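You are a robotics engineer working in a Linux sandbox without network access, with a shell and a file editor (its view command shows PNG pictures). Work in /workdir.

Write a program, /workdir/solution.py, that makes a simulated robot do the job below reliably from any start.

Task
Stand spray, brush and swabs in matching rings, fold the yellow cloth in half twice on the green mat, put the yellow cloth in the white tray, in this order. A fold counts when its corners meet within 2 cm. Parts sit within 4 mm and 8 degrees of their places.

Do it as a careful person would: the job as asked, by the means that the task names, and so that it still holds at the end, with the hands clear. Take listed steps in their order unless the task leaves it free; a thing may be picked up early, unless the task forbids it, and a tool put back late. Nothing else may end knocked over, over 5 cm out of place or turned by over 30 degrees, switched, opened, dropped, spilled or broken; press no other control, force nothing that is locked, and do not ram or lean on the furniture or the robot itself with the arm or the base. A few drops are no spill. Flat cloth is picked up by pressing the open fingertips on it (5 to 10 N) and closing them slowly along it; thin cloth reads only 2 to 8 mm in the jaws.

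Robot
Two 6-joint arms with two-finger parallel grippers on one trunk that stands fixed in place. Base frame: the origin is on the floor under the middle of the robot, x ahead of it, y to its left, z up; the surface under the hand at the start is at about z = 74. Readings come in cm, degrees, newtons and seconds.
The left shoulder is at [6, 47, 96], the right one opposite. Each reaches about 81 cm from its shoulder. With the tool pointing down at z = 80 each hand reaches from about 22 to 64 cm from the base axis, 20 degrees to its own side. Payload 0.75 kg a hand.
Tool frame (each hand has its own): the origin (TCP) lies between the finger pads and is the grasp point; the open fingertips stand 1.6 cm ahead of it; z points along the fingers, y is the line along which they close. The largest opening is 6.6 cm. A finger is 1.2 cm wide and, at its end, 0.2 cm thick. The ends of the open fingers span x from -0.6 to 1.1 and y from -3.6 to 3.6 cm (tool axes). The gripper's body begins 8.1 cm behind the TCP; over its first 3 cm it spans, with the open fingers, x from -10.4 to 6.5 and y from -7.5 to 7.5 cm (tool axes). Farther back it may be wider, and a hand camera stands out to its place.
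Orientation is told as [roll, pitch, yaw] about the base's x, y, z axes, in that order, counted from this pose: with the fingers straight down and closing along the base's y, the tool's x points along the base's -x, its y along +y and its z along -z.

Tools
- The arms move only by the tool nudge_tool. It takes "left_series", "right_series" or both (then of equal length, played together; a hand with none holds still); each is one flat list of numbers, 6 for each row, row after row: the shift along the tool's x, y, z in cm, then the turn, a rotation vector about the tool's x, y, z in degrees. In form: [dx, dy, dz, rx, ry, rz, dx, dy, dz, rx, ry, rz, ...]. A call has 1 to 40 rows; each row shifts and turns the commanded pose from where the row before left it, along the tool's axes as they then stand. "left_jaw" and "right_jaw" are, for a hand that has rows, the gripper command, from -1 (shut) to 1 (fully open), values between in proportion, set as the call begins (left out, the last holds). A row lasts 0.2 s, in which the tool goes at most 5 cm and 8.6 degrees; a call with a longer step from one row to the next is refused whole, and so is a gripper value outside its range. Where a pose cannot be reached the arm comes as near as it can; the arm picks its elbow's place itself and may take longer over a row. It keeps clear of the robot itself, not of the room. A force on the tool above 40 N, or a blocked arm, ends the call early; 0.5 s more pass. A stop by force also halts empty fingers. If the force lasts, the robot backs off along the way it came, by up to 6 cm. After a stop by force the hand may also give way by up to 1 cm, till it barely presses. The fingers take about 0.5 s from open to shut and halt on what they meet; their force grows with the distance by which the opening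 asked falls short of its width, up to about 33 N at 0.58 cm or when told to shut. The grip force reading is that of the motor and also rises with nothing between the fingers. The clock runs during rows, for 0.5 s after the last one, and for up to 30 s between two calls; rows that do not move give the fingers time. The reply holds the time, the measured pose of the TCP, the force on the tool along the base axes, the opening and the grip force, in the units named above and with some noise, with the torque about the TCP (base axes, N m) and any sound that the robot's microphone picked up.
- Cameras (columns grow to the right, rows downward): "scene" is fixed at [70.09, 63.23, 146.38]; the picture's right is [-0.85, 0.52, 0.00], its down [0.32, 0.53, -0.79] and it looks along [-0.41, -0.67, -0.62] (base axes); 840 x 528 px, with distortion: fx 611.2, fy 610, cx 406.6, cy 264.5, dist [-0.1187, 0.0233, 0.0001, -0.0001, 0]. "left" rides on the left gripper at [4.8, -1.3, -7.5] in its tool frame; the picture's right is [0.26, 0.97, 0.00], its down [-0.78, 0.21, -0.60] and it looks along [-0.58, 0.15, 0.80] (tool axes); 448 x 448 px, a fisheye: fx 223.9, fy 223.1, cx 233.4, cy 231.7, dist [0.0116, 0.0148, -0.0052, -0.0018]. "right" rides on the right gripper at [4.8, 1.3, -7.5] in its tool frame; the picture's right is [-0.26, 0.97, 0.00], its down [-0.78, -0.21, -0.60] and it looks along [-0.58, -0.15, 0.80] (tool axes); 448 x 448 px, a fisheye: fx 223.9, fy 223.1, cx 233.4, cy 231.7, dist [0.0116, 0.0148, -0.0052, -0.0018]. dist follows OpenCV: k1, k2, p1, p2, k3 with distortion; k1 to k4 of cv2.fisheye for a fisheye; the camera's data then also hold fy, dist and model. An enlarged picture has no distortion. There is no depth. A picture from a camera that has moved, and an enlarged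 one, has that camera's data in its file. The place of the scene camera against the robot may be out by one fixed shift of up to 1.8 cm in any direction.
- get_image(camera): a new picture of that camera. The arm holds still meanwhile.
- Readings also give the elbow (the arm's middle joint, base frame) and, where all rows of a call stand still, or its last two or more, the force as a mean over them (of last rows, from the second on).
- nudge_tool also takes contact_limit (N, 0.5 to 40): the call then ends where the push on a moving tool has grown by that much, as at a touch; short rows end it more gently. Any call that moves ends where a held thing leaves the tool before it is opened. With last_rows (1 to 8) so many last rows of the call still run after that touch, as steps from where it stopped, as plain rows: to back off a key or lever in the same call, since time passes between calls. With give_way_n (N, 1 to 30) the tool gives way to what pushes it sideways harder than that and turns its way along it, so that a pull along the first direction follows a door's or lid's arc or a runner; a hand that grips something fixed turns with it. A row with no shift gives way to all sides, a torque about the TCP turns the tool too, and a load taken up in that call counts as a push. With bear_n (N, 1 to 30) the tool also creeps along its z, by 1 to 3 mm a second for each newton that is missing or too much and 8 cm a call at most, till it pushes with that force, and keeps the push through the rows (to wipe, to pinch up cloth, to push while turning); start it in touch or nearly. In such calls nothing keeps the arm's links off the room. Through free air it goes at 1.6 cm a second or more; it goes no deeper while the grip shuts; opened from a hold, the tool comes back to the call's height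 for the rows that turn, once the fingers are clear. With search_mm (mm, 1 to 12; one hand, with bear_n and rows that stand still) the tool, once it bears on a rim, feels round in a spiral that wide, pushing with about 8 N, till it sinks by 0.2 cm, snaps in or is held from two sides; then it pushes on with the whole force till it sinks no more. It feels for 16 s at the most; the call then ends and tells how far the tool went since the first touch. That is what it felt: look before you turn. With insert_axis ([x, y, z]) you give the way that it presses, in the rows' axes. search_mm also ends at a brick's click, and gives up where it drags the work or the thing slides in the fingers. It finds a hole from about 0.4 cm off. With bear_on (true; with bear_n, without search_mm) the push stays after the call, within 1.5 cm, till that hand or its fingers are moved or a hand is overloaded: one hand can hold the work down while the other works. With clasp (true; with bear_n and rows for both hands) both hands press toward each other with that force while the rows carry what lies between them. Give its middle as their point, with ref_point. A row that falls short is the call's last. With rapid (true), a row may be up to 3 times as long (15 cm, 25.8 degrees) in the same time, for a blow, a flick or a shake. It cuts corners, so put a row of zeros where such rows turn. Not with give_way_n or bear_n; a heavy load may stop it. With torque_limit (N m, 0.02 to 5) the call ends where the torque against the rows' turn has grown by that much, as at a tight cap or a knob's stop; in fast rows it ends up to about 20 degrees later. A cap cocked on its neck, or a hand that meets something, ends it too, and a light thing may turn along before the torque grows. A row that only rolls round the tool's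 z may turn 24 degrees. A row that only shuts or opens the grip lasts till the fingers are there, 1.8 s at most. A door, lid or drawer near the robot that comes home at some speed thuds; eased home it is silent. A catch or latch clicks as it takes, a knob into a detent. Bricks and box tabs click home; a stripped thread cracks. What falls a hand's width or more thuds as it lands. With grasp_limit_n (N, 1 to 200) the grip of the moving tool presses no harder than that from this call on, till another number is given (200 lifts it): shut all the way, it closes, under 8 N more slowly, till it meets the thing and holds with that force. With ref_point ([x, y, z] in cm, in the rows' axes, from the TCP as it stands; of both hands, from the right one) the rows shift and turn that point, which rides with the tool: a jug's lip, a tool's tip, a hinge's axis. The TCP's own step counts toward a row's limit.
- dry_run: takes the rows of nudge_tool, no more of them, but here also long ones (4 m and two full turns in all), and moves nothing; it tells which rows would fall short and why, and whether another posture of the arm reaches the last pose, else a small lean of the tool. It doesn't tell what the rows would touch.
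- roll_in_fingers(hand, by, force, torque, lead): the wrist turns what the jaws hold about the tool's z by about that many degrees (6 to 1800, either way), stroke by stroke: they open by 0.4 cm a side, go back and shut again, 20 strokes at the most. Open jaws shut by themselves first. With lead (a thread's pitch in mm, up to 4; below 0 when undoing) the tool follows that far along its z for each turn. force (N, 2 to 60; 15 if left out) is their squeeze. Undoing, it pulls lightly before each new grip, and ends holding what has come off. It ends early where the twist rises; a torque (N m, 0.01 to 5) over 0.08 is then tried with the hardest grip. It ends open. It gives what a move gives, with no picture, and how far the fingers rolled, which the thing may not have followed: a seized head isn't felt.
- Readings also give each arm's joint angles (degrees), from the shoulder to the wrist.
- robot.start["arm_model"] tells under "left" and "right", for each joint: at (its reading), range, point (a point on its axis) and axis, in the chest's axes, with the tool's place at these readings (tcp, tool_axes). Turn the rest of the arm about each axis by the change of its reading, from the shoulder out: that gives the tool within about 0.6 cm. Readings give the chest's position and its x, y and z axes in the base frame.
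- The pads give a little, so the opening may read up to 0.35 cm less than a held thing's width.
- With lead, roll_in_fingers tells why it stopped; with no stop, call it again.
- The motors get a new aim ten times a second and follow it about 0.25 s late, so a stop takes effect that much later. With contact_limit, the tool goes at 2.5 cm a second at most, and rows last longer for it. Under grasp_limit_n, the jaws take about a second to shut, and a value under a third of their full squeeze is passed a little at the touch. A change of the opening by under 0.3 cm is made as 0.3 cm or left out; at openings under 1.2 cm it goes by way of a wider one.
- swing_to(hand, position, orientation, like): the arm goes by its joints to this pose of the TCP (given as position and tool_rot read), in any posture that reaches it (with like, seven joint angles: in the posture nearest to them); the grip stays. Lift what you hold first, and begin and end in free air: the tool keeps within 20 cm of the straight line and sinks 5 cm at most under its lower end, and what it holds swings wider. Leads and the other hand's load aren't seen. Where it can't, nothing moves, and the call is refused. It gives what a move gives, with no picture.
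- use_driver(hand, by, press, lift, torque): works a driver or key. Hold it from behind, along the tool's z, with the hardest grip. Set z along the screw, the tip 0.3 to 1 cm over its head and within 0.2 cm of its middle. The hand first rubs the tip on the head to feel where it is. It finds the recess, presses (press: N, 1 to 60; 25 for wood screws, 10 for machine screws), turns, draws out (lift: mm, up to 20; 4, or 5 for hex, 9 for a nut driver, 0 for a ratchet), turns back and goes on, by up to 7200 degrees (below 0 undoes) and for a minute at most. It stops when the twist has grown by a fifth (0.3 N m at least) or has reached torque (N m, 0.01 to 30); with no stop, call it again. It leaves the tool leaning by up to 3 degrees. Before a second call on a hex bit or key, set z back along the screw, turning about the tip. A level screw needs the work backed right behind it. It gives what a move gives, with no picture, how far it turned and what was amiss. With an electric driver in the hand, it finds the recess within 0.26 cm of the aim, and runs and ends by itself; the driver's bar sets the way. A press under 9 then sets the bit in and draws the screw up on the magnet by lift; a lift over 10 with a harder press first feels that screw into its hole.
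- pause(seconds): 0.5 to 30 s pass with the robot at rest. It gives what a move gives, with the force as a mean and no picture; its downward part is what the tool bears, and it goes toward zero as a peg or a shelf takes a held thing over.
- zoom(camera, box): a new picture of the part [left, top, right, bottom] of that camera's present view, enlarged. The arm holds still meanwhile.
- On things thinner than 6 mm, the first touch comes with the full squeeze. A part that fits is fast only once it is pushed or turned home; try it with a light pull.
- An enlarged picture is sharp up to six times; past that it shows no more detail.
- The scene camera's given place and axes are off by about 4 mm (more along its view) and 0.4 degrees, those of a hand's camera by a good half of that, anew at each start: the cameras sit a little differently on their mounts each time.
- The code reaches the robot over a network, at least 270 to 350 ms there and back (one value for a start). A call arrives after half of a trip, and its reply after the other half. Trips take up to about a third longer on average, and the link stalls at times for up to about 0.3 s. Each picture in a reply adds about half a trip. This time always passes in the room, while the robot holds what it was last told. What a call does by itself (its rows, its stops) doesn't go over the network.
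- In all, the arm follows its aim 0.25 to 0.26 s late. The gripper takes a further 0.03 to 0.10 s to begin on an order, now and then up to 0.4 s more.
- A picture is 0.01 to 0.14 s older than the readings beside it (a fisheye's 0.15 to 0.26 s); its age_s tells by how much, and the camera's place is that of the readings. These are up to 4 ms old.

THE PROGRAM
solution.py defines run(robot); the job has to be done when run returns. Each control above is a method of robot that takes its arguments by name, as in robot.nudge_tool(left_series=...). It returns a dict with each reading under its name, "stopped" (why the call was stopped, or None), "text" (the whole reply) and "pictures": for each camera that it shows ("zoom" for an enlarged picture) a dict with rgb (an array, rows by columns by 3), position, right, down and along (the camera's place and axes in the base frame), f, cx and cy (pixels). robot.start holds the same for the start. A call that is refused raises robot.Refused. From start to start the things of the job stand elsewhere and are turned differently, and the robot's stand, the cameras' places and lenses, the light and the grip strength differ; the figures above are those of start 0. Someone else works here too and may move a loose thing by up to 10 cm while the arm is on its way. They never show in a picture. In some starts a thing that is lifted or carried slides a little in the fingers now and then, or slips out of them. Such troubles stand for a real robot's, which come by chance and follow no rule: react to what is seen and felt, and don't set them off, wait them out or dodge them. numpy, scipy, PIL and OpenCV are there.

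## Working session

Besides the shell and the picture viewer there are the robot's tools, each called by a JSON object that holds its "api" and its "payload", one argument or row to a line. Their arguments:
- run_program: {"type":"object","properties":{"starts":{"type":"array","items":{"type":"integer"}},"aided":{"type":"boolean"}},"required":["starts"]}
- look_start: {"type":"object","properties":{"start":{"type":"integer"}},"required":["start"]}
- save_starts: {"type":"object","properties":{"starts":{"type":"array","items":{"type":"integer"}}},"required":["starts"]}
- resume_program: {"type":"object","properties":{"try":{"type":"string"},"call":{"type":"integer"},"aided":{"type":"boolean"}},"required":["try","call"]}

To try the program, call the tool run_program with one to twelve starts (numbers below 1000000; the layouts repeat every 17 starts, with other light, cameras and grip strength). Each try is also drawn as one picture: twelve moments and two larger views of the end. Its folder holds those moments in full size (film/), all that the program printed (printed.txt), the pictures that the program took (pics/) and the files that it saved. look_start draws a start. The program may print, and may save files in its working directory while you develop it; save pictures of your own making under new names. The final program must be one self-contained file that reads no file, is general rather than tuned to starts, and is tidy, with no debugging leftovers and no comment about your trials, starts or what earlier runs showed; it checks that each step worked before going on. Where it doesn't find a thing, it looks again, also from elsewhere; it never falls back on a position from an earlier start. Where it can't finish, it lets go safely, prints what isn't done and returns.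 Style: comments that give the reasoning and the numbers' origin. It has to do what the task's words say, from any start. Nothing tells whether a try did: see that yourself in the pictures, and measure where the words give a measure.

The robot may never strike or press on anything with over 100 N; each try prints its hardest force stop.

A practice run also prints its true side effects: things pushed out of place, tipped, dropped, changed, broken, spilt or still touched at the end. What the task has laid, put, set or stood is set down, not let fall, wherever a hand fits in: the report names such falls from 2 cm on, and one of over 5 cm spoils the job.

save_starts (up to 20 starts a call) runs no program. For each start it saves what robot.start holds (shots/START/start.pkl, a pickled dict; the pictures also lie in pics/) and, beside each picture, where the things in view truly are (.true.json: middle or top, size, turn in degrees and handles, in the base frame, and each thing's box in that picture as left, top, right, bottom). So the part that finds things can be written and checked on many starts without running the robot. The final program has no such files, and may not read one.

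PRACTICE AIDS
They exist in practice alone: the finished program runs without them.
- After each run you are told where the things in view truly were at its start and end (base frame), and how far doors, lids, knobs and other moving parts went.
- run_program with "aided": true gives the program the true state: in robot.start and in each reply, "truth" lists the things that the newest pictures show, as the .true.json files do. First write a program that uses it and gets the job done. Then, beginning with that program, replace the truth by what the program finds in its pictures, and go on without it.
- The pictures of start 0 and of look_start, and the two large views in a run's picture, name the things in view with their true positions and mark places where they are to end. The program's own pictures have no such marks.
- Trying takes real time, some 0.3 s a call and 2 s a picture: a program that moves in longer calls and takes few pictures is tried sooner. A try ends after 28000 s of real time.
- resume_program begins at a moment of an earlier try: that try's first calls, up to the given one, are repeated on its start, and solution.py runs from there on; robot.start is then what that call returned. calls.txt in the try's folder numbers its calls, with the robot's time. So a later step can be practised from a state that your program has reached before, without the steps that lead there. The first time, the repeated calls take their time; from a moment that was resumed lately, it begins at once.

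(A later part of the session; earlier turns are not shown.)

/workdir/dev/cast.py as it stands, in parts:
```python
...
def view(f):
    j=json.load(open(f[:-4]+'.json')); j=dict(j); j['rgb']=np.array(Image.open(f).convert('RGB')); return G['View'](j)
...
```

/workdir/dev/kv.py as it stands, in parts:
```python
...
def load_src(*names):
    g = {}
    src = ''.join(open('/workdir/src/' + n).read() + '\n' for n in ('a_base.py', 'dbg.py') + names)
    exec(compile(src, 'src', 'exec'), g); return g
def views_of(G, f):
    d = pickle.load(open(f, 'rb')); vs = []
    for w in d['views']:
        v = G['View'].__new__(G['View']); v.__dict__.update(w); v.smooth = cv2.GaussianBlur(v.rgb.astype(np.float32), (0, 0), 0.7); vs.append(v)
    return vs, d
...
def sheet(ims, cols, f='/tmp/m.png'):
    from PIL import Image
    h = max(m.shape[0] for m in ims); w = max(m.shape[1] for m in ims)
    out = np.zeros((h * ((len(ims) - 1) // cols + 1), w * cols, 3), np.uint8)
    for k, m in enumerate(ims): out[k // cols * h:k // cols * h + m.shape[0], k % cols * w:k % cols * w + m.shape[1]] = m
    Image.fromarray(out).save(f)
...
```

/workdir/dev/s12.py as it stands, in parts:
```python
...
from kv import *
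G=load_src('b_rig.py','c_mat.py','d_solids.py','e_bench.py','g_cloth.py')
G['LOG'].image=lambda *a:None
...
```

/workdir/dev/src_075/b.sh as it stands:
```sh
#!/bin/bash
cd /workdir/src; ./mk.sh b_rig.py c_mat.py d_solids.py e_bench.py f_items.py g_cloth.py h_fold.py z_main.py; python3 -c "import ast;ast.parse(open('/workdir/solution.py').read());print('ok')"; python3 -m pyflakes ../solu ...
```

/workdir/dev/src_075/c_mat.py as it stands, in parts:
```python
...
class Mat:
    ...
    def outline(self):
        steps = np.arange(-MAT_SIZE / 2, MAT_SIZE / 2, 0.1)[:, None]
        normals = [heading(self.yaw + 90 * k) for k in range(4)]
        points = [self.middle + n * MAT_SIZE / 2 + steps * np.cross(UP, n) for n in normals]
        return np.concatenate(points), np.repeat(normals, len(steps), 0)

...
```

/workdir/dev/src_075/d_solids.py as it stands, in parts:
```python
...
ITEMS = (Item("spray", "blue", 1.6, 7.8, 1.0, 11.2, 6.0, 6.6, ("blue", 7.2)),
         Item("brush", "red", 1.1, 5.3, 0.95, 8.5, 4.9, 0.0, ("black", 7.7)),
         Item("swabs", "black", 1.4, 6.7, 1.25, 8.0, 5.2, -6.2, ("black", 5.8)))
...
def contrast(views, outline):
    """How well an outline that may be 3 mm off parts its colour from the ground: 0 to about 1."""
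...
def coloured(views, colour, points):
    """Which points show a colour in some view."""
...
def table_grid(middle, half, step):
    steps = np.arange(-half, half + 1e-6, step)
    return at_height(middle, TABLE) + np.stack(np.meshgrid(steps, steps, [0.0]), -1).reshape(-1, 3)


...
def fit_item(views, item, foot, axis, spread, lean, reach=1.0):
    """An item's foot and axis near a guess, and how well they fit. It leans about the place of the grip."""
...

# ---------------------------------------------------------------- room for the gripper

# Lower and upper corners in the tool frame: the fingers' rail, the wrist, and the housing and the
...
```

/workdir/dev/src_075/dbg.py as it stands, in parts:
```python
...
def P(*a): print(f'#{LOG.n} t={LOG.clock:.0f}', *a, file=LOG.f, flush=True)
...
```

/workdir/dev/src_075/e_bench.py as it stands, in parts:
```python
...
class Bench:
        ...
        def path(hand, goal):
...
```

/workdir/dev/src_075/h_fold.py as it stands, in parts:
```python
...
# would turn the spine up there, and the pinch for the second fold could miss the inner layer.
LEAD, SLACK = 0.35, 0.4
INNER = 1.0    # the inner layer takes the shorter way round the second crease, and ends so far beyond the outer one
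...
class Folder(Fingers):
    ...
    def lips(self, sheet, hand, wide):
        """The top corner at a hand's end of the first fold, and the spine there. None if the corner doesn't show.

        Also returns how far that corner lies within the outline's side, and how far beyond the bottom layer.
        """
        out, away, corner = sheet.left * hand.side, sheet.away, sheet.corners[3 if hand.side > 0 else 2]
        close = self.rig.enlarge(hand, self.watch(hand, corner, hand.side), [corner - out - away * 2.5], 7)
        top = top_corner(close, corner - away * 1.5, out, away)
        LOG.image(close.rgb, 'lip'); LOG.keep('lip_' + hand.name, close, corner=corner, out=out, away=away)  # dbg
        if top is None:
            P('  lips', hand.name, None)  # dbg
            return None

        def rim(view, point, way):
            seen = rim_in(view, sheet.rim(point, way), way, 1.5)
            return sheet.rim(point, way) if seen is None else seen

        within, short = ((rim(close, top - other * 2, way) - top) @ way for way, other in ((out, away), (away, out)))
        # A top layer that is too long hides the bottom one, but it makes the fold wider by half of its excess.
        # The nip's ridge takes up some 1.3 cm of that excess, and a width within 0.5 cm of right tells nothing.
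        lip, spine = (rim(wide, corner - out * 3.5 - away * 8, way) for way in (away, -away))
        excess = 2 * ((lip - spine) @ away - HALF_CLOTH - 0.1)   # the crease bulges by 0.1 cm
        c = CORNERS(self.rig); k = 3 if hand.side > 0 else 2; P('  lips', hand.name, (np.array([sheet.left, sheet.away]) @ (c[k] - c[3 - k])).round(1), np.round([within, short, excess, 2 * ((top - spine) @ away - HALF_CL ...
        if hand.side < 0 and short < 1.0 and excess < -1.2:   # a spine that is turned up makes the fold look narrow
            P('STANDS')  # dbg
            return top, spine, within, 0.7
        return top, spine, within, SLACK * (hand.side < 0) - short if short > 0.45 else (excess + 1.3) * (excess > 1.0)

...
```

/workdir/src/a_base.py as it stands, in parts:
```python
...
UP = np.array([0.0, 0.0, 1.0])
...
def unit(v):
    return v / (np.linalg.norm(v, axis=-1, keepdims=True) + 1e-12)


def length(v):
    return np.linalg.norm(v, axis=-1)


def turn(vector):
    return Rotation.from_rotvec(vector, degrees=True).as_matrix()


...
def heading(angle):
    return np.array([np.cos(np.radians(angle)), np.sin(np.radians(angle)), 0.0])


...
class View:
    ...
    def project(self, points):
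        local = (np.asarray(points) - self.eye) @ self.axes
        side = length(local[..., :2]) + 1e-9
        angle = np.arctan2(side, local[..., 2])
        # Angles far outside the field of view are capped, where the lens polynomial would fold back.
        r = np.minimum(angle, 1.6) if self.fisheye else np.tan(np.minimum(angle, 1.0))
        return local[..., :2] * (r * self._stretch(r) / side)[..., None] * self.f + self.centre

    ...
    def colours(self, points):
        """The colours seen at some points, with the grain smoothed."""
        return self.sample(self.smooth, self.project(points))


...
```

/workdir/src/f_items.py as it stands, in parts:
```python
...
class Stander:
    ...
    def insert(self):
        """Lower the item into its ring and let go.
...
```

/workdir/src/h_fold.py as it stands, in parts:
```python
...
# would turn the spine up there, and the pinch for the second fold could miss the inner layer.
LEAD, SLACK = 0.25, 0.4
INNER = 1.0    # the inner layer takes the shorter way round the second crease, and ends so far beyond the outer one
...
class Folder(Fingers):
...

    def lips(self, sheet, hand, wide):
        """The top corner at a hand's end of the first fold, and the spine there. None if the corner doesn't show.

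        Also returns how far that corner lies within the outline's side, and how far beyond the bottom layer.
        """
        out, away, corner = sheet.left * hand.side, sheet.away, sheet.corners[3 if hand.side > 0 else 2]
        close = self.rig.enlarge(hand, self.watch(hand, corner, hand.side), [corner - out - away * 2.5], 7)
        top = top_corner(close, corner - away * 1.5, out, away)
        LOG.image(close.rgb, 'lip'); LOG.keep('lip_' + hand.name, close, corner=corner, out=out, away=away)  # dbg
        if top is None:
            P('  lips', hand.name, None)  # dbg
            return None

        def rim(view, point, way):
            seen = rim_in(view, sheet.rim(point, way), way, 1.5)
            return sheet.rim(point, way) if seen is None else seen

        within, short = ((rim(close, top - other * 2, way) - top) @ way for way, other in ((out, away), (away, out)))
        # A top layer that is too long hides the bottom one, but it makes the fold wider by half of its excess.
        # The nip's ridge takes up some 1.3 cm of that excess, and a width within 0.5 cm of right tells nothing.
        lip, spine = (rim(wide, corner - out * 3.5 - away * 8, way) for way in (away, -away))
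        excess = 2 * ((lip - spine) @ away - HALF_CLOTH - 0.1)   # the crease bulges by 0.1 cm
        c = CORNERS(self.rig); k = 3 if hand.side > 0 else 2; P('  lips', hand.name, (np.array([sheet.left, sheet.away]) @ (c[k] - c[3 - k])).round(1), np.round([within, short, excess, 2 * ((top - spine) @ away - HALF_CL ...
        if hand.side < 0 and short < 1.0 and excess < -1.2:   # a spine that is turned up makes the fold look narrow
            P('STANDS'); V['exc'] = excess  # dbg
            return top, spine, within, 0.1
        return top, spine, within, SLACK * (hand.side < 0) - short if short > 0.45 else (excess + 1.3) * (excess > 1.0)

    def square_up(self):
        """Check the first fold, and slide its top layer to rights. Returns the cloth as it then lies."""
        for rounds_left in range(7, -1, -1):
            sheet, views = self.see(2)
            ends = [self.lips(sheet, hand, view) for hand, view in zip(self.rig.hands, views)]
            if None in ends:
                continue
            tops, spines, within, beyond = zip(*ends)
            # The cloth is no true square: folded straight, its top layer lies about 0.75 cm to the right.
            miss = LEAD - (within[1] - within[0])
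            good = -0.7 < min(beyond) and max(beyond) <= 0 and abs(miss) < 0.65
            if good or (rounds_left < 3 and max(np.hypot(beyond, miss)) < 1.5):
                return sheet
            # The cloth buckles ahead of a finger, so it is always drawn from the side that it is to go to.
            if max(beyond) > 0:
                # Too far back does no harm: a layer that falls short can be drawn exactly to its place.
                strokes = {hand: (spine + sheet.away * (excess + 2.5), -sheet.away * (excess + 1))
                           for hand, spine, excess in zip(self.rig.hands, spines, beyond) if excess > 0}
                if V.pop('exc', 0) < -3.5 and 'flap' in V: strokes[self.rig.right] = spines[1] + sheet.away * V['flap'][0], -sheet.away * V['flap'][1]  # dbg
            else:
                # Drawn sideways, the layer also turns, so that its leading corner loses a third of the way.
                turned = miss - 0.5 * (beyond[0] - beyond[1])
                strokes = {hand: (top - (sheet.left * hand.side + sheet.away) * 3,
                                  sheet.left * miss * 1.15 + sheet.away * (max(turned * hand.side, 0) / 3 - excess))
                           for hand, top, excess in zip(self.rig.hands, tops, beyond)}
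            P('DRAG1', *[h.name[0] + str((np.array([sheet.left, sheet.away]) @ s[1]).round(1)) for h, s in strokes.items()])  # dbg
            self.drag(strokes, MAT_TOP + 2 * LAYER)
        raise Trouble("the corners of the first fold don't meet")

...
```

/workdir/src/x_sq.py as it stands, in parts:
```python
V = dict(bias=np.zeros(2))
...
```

View /tmp/m.png

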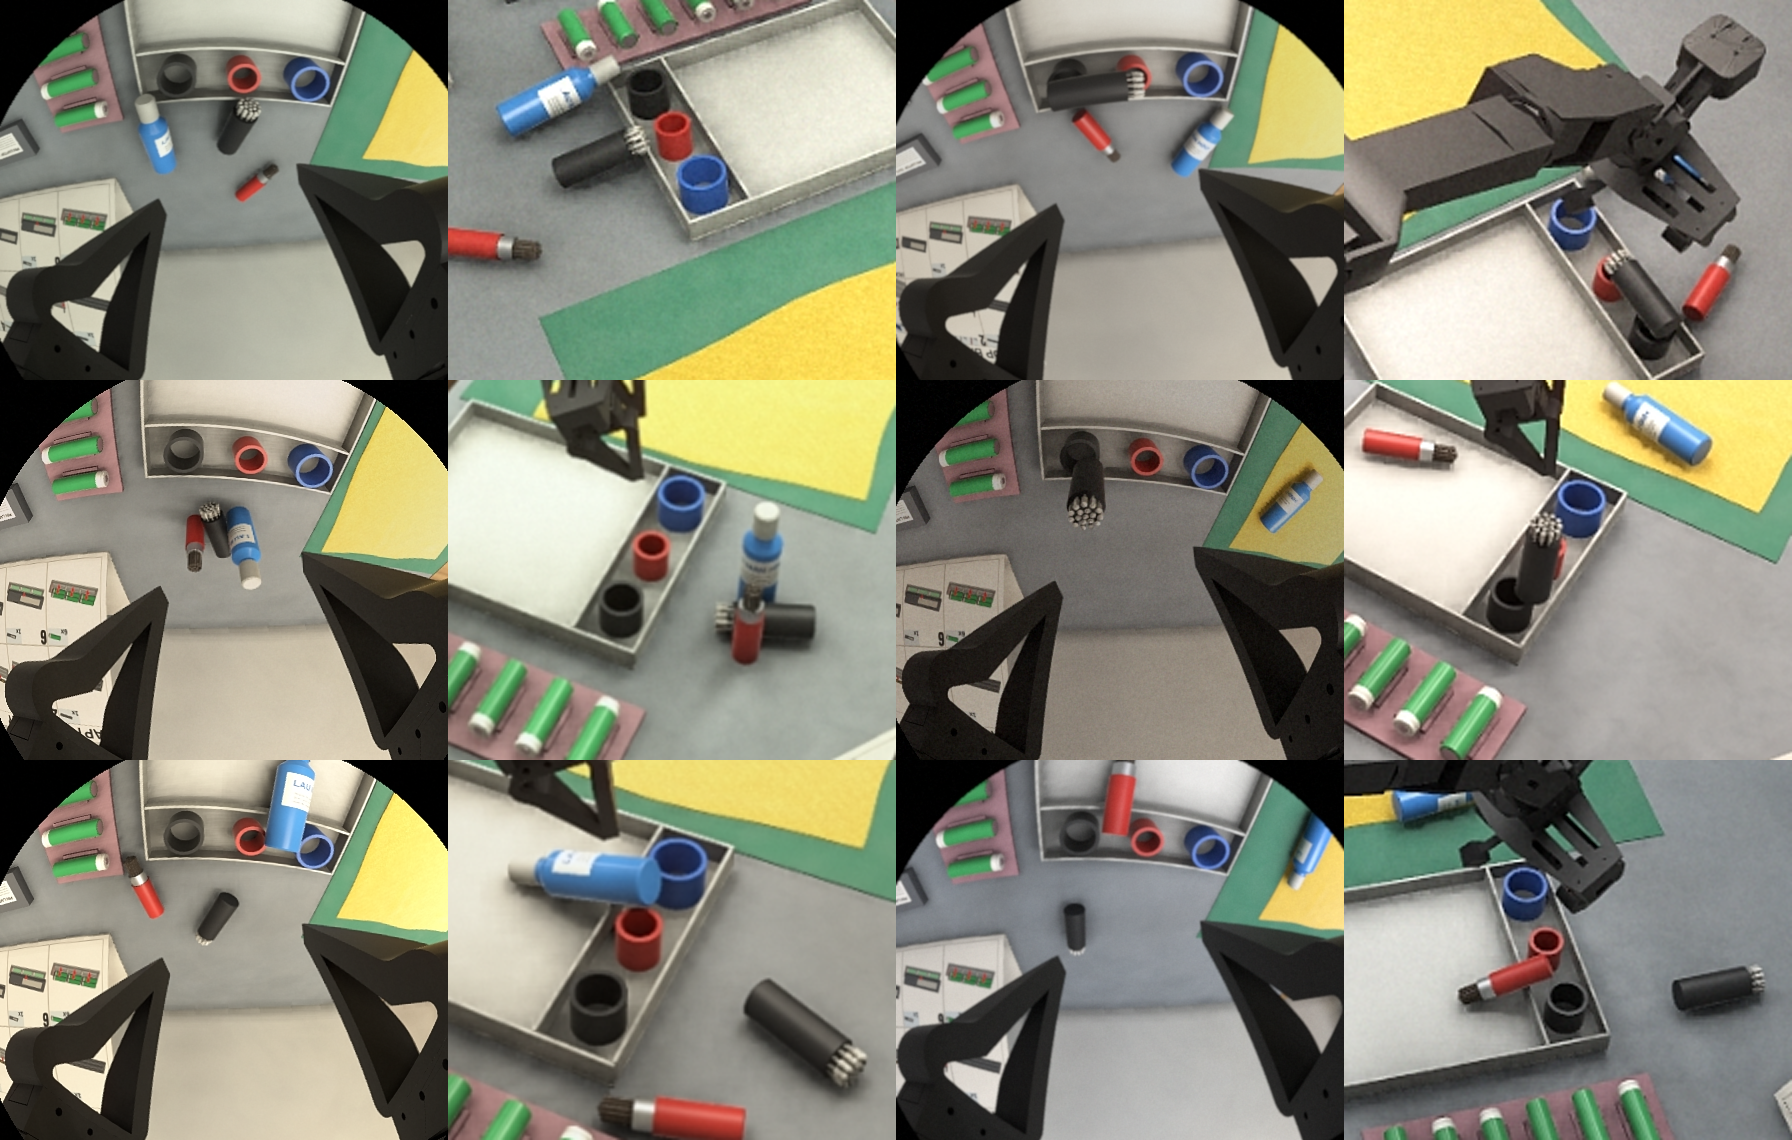

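```bash
cd /workdir/src; python3 - <<'E'
import sys; sys.path.insert(0,'../dev'); from ed import sub
sub('h_fold.py',"""                if V.pop('exc', 0) < -3.5 and 'flap' in V: strokes[self.rig.right] = spines[1] + sheet.away * V['flap'][0], -sheet.away * V['flap'][1]  # dbg
""","")
sub('h_fold.py',"""P('STANDS'); V['exc'] = excess  # dbg""","""P('STANDS')  # dbg""")
sub('h_fold.py',"""    def lips(self, sheet, hand, wide):
""","""    def lips(self, sheet, hand, wide, mind_spine):
""")
sub('h_fold.py',"""        if hand.side < 0 and short < 1.0 and excess < -1.2:   # a spine that is turned up makes the fold look narrow
""","""        if mind_spine and hand.side < 0 and short < 1.0 and excess < -1.2:   # turned up, it makes the fold look narrow
""")
sub('h_fold.py',"""            ends = [self.lips(sheet, hand, view) for hand, view in zip(self.rig.hands, views)]
""","""            # A spine that two strokes haven't laid flat stays as it is: the corners matter more.
            ends = [self.lips(sheet, hand, view, rounds_left > 4) for hand, view in zip(self.rig.hands, views)]
""")
sub('h_fold.py',"sheet.left * miss * 1.15 + sheet.away","sheet.left * miss + sheet.away")
sub('h_fold.py',"LEAD, SLACK = 0.25, 0.4","LEAD, SLACK = 0.35, 0.4")
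sub('d_solids.py','''# ---------------------------------------------------------------- room for the gripper
''','''def find_fallen(view, item, grid):
    """Guesses (foot, axis) of a fallen item, one for each way it may lie. Which end is its foot is left open."""
    along, guesses = np.linspace(-0.45, 0.45, 7) * item.body, []
    for rise, pitch in ((0.1, 0), (1.1, 17), (3.3, 0)):   # flat, propped on the tray's wall, across the rings
        middles = grid + UP * (item.radius + rise)
        near = coloured([view], item.colour, middles[:, None] + np.array([heading(a) for a in range(0, 360, 45)]) * 2.4)
        middles, best = middles[near.sum(1) >= 2], (0.45,)
        for yaw in range(0, 360 if pitch else 180, 10) if len(middles) else ():
            axis = turn(heading(yaw - 90) * pitch) @ heading(yaw)
            aside = unit(np.cross(axis, middles - view.eye))[:, None]

            def share(lengths, width):
                lines = middles[:, None] + np.outer(lengths, axis)
                return coloured([view], item.colour, np.hstack([lines + aside * width, lines - aside * width])).mean(1)

            marks = (share(along, 0.6 * item.radius) - share(along, item.radius + 0.5)
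                     - 0.3 * share(np.array([-1, 1]) * (item.body / 2 + 1.2), 0.6 * item.radius))
            if marks.max() > best[0]:
                best = marks.max(), middles[np.argmax(marks)] - axis * item.body / 2, axis
        P('  fallen', rise, np.round(best[0], 2), *best[1:])  # dbg
        guesses += [best[1:]] if best[1:] else []
    return guesses


def crown_shows(view, item, foot, axis):
    """How much the place of an item's cap, bristles or heads differs from the ground beside it."""
    line = foot + np.outer(np.linspace(item.body + 0.3, item.height - 0.2, 8), axis)
    aside = unit(np.cross(axis, foot - view.eye))
    steps = [view.colours(line + aside * side * 0.4 * item.crown) - view.colours(line + aside * side * (item.radius + 0.4))
             for side in (1, -1)]
    return np.minimum(*length(np.array(steps))).mean()


# ---------------------------------------------------------------- room for the gripper
''')
E
cd ..; cat > dev/t_fall.py <<'E'
import sys,time; sys.path.insert(0,'dev')
from kv import *
G=load_src('b_rig.py','c_mat.py','d_solids.py'); globals().update({k:v for k,v in G.items() if not k.startswith('__')})
G['P']=lambda *a:None
ims=[]
for f in sorted(glob.glob('runs/071_*/keep_*_drop.pkl')):
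    if f[-12:-9] not in ('054','057'): continue
    vs,d=views_of(G,f); v=vs[0]; m=cv2.resize(v.rgb,None,fx=1.3,fy=1.3)
    for item in ITEMS:
        t=d['things'][item.name]; t0=time.time()
        grid=table_grid(np.array([55,-25,0]),30,0.4)
        res=[]
        for foot,axis in find_fallen(v,item,grid):
            ends=[(foot,axis),(foot+axis*item.body,-axis)]; cs=[crown_shows(v,item,*e) for e in ends]
            foot,axis=ends[np.argmax(cs)]
            foot,axis,fit=fit_item([v],item,foot,axis,(0.7,0.7,0.5),6,0.8)
            res.append((fit,foot,axis,np.sort(cs)))
        print(f[14:18],item.name,t['centre'],t['tilt'],'%.1fs'%(time.time()-t0))
        for fit,foot,axis,cs in res: print('     ',round(fit,2),(foot+axis*item.height/2-t['centre']).round(1),round(np.degrees(np.arccos(axis[2]))),cs.round(),round(contrast([v],lambda eye:item.outline(foot,axis,eye)),2))
        if res:
            fit,foot,axis,_=max(res,key=lambda r:r[0]); u=(v.project(np.array([foot,foot+axis*item.height]))*1.3).astype(int)
            cv2.arrowedLine(m,tuple(u[0].tolist()),tuple(u[1].tolist()),(255,255,0),1)
    ims.append(m[:380])
sheet(ims,3)
E
python3 dev/t_fall.py
```

```text
1500 spray [59.0, -39.5, 76.6] 79 0.3s
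      1.0 [ 0.7 -0.2 -0.9] 81 [ 17. 121.] 0.72
      0.68 [-0.8 -0.3 -0.6] 100 [ 7. 65.] 0.65
      0.52 [-2.4  0.1  1.7] 89 [15. 40.] 0.57
1500 brush [69.6, -26.2, 75.1] 90 0.2s
      0.98 [ 0.3  0.2 -0.2] 89 [21. 49.] 0.81
      0.84 [ 1.6 -1.3  0.2] 106 [65. 71.] 0.56
      0.64 [-3.1 -0.8  2.7] 82 [ 3. 67.] 0.79
1500 swabs [58.4, -30.3, 76.5] 73 1.3s
      0.74 [ 0.4 -0.7 -1.3] 85 [12. 78.] 0.67
      0.42 [-0.4 -1.1  0.2] 74 [26. 44.] 0.48
      0.4 [-2.4 -1.4  1.8] 88 [ 3. 37.] 0.61
1501 spray [61.6, -26.1, 75.6] 90 0.3s
      0.48 [ 4.  -1.5  0. ] 89 [ 3. 26.] 0.39
      0.44 [ 3.8 -1.7  0.2] 106 [22. 24.] 0.37
      0.26 [-2.2 -1.8  3.2] 92 [ 2. 76.] 0.18
1501 brush [60.5, -39.2, 75.1] 90 0.2s
      0.9 [ 1.   0.5 -0.6] 87 [15. 25.] 0.72
      0.74 [ 0.2  0.3 -0.1] 105 [25. 40.] 0.75
      0.58 [-5.1 -1.3  2.9] 85 [ 9. 11.] 0.7
1501 swabs [52.1, -38.7, 78.8] 90 1.3s
      0.42 [ 0.8 11.  -3.1] 92 [41. 74.] 0.25
      0.42 [-0.4 -2.8 -2.3] 70 [12. 14.] 0.41
      0.54 [ 0.  -0.9 -0.4] 88 [21. 44.] 0.42
1502 spray [61.2, -24.5, 79.6] 0 0.3s
      0.28 [ 4.7  1.9 -4. ] 89 [ 2. 27.] 0.21
      0.54 [ 3.2  1.4 -2.5] 74 [16. 36.] 0.57
      0.36 [-2.2 -0.9 -0.7] 91 [24. 47.] 0.45
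1502 brush [62.3, -30.0, 78.3] 0 0.2s
      0.26 [ 1.   0.1 -3. ] 89 [ 5. 40.] 0.34
      0.18 [-1.   0.2 -1.7] 71 [ 3. 46.] 0.27
1502 swabs [62.8, -27.1, 75.4] 90 1.4s
      0.34 [-10.2  10.    0.2] 91 [36. 48.] 0.56
      0.34 [-9.9 10.   1.3] 73 [14. 92.] 0.29
      0.48 [-3.2  0.2  2.8] 89 [3. 5.] 0.43
1503 spray [52.8, -3.9, 75.9] 90 0.2s
      0.24 [ -0.2 -14.5   0.4] 107 [ 4. 20.] 0.21
1503 brush [35.9, -20.0, 75.5] 90 0.1s
      0.34 [17.2 -5.  -0.2] 92 [10. 13.] 0.2
1503 swabs [53.2, -30.5, 81.4] 0 1.4s
      0.38 [-0.3 12.8 -5.9] 91 [15. 53.] 0.47
      0.48 [ 1.1 -0.1 -4.7] 72 [30. 36.] 0.49
      0.52 [ 0.1 -0.2 -2.3] 91 [16. 32.] 0.6
1504 spray [46.4, -22.6, 77.1] 109 0.3s
      0.9 [-0.1 -0.  -0.1] 103 [34. 40.] 0.71
      0.86 [ 3.3 -0.   0.8] 74 [18. 46.] 0.66
      0.88 [-0.6 -0.6  1.1] 94 [12. 24.] 0.7
1504 brush [58.9, -36.3, 75.1] 90 0.2s
      1.0 [ 0.5 -0.  -0.5] 86 [13. 46.] 0.83
      0.84 [-0.2  0.6  1.1] 74 [44. 78.] 0.83
      0.58 [-2.5  0.8  2.8] 88 [ 1. 89.] 0.7
1504 swabs [64.2, -27.5, 75.4] 90 1.5s
      0.6 [-1.5  0.   0.1] 88 [60. 78.] 0.66
      0.8 [-1.7  0.6  0.1] 100 [ 7. 33.] 0.83
      0.84 [-2.9 -1.   3.6] 90 [23. 38.] 0.72
1505 spray [48.2, -4.3, 75.9] 90 0.3s
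      0.46 [  1.5 -17.   -0.4] 90 [45. 71.] 0.48
      0.28 [  2.5 -15.4   1.4] 72 [15. 17.] 0.3
      0.32 [  1.9 -15.8   2.9] 90 [ 2. 78.] 0.26
1505 brush [47.2, -28.2, 76.8] 113 0.2s
      0.88 [ 2.8  0.1 -1.2] 94 [13. 32.] 0.82
      1.0 [ 2.6 -0.   0.2] 70 [ 9. 29.] 0.83
      0.82 [ 2.6 -0.1  1. ] 91 [10. 22.] 0.83
1505 swabs [66.2, -32.1, 75.4] 90 1.5s
      1.0 [-1.1  0.2 -0.5] 88 [ 91. 104.] 0.83
      0.8 [-0.7  0.2  0.9] 73 [ 8. 35.] 0.78
      0.74 [-3.4  0.2  3.7] 91 [37. 48.] 0.62
```

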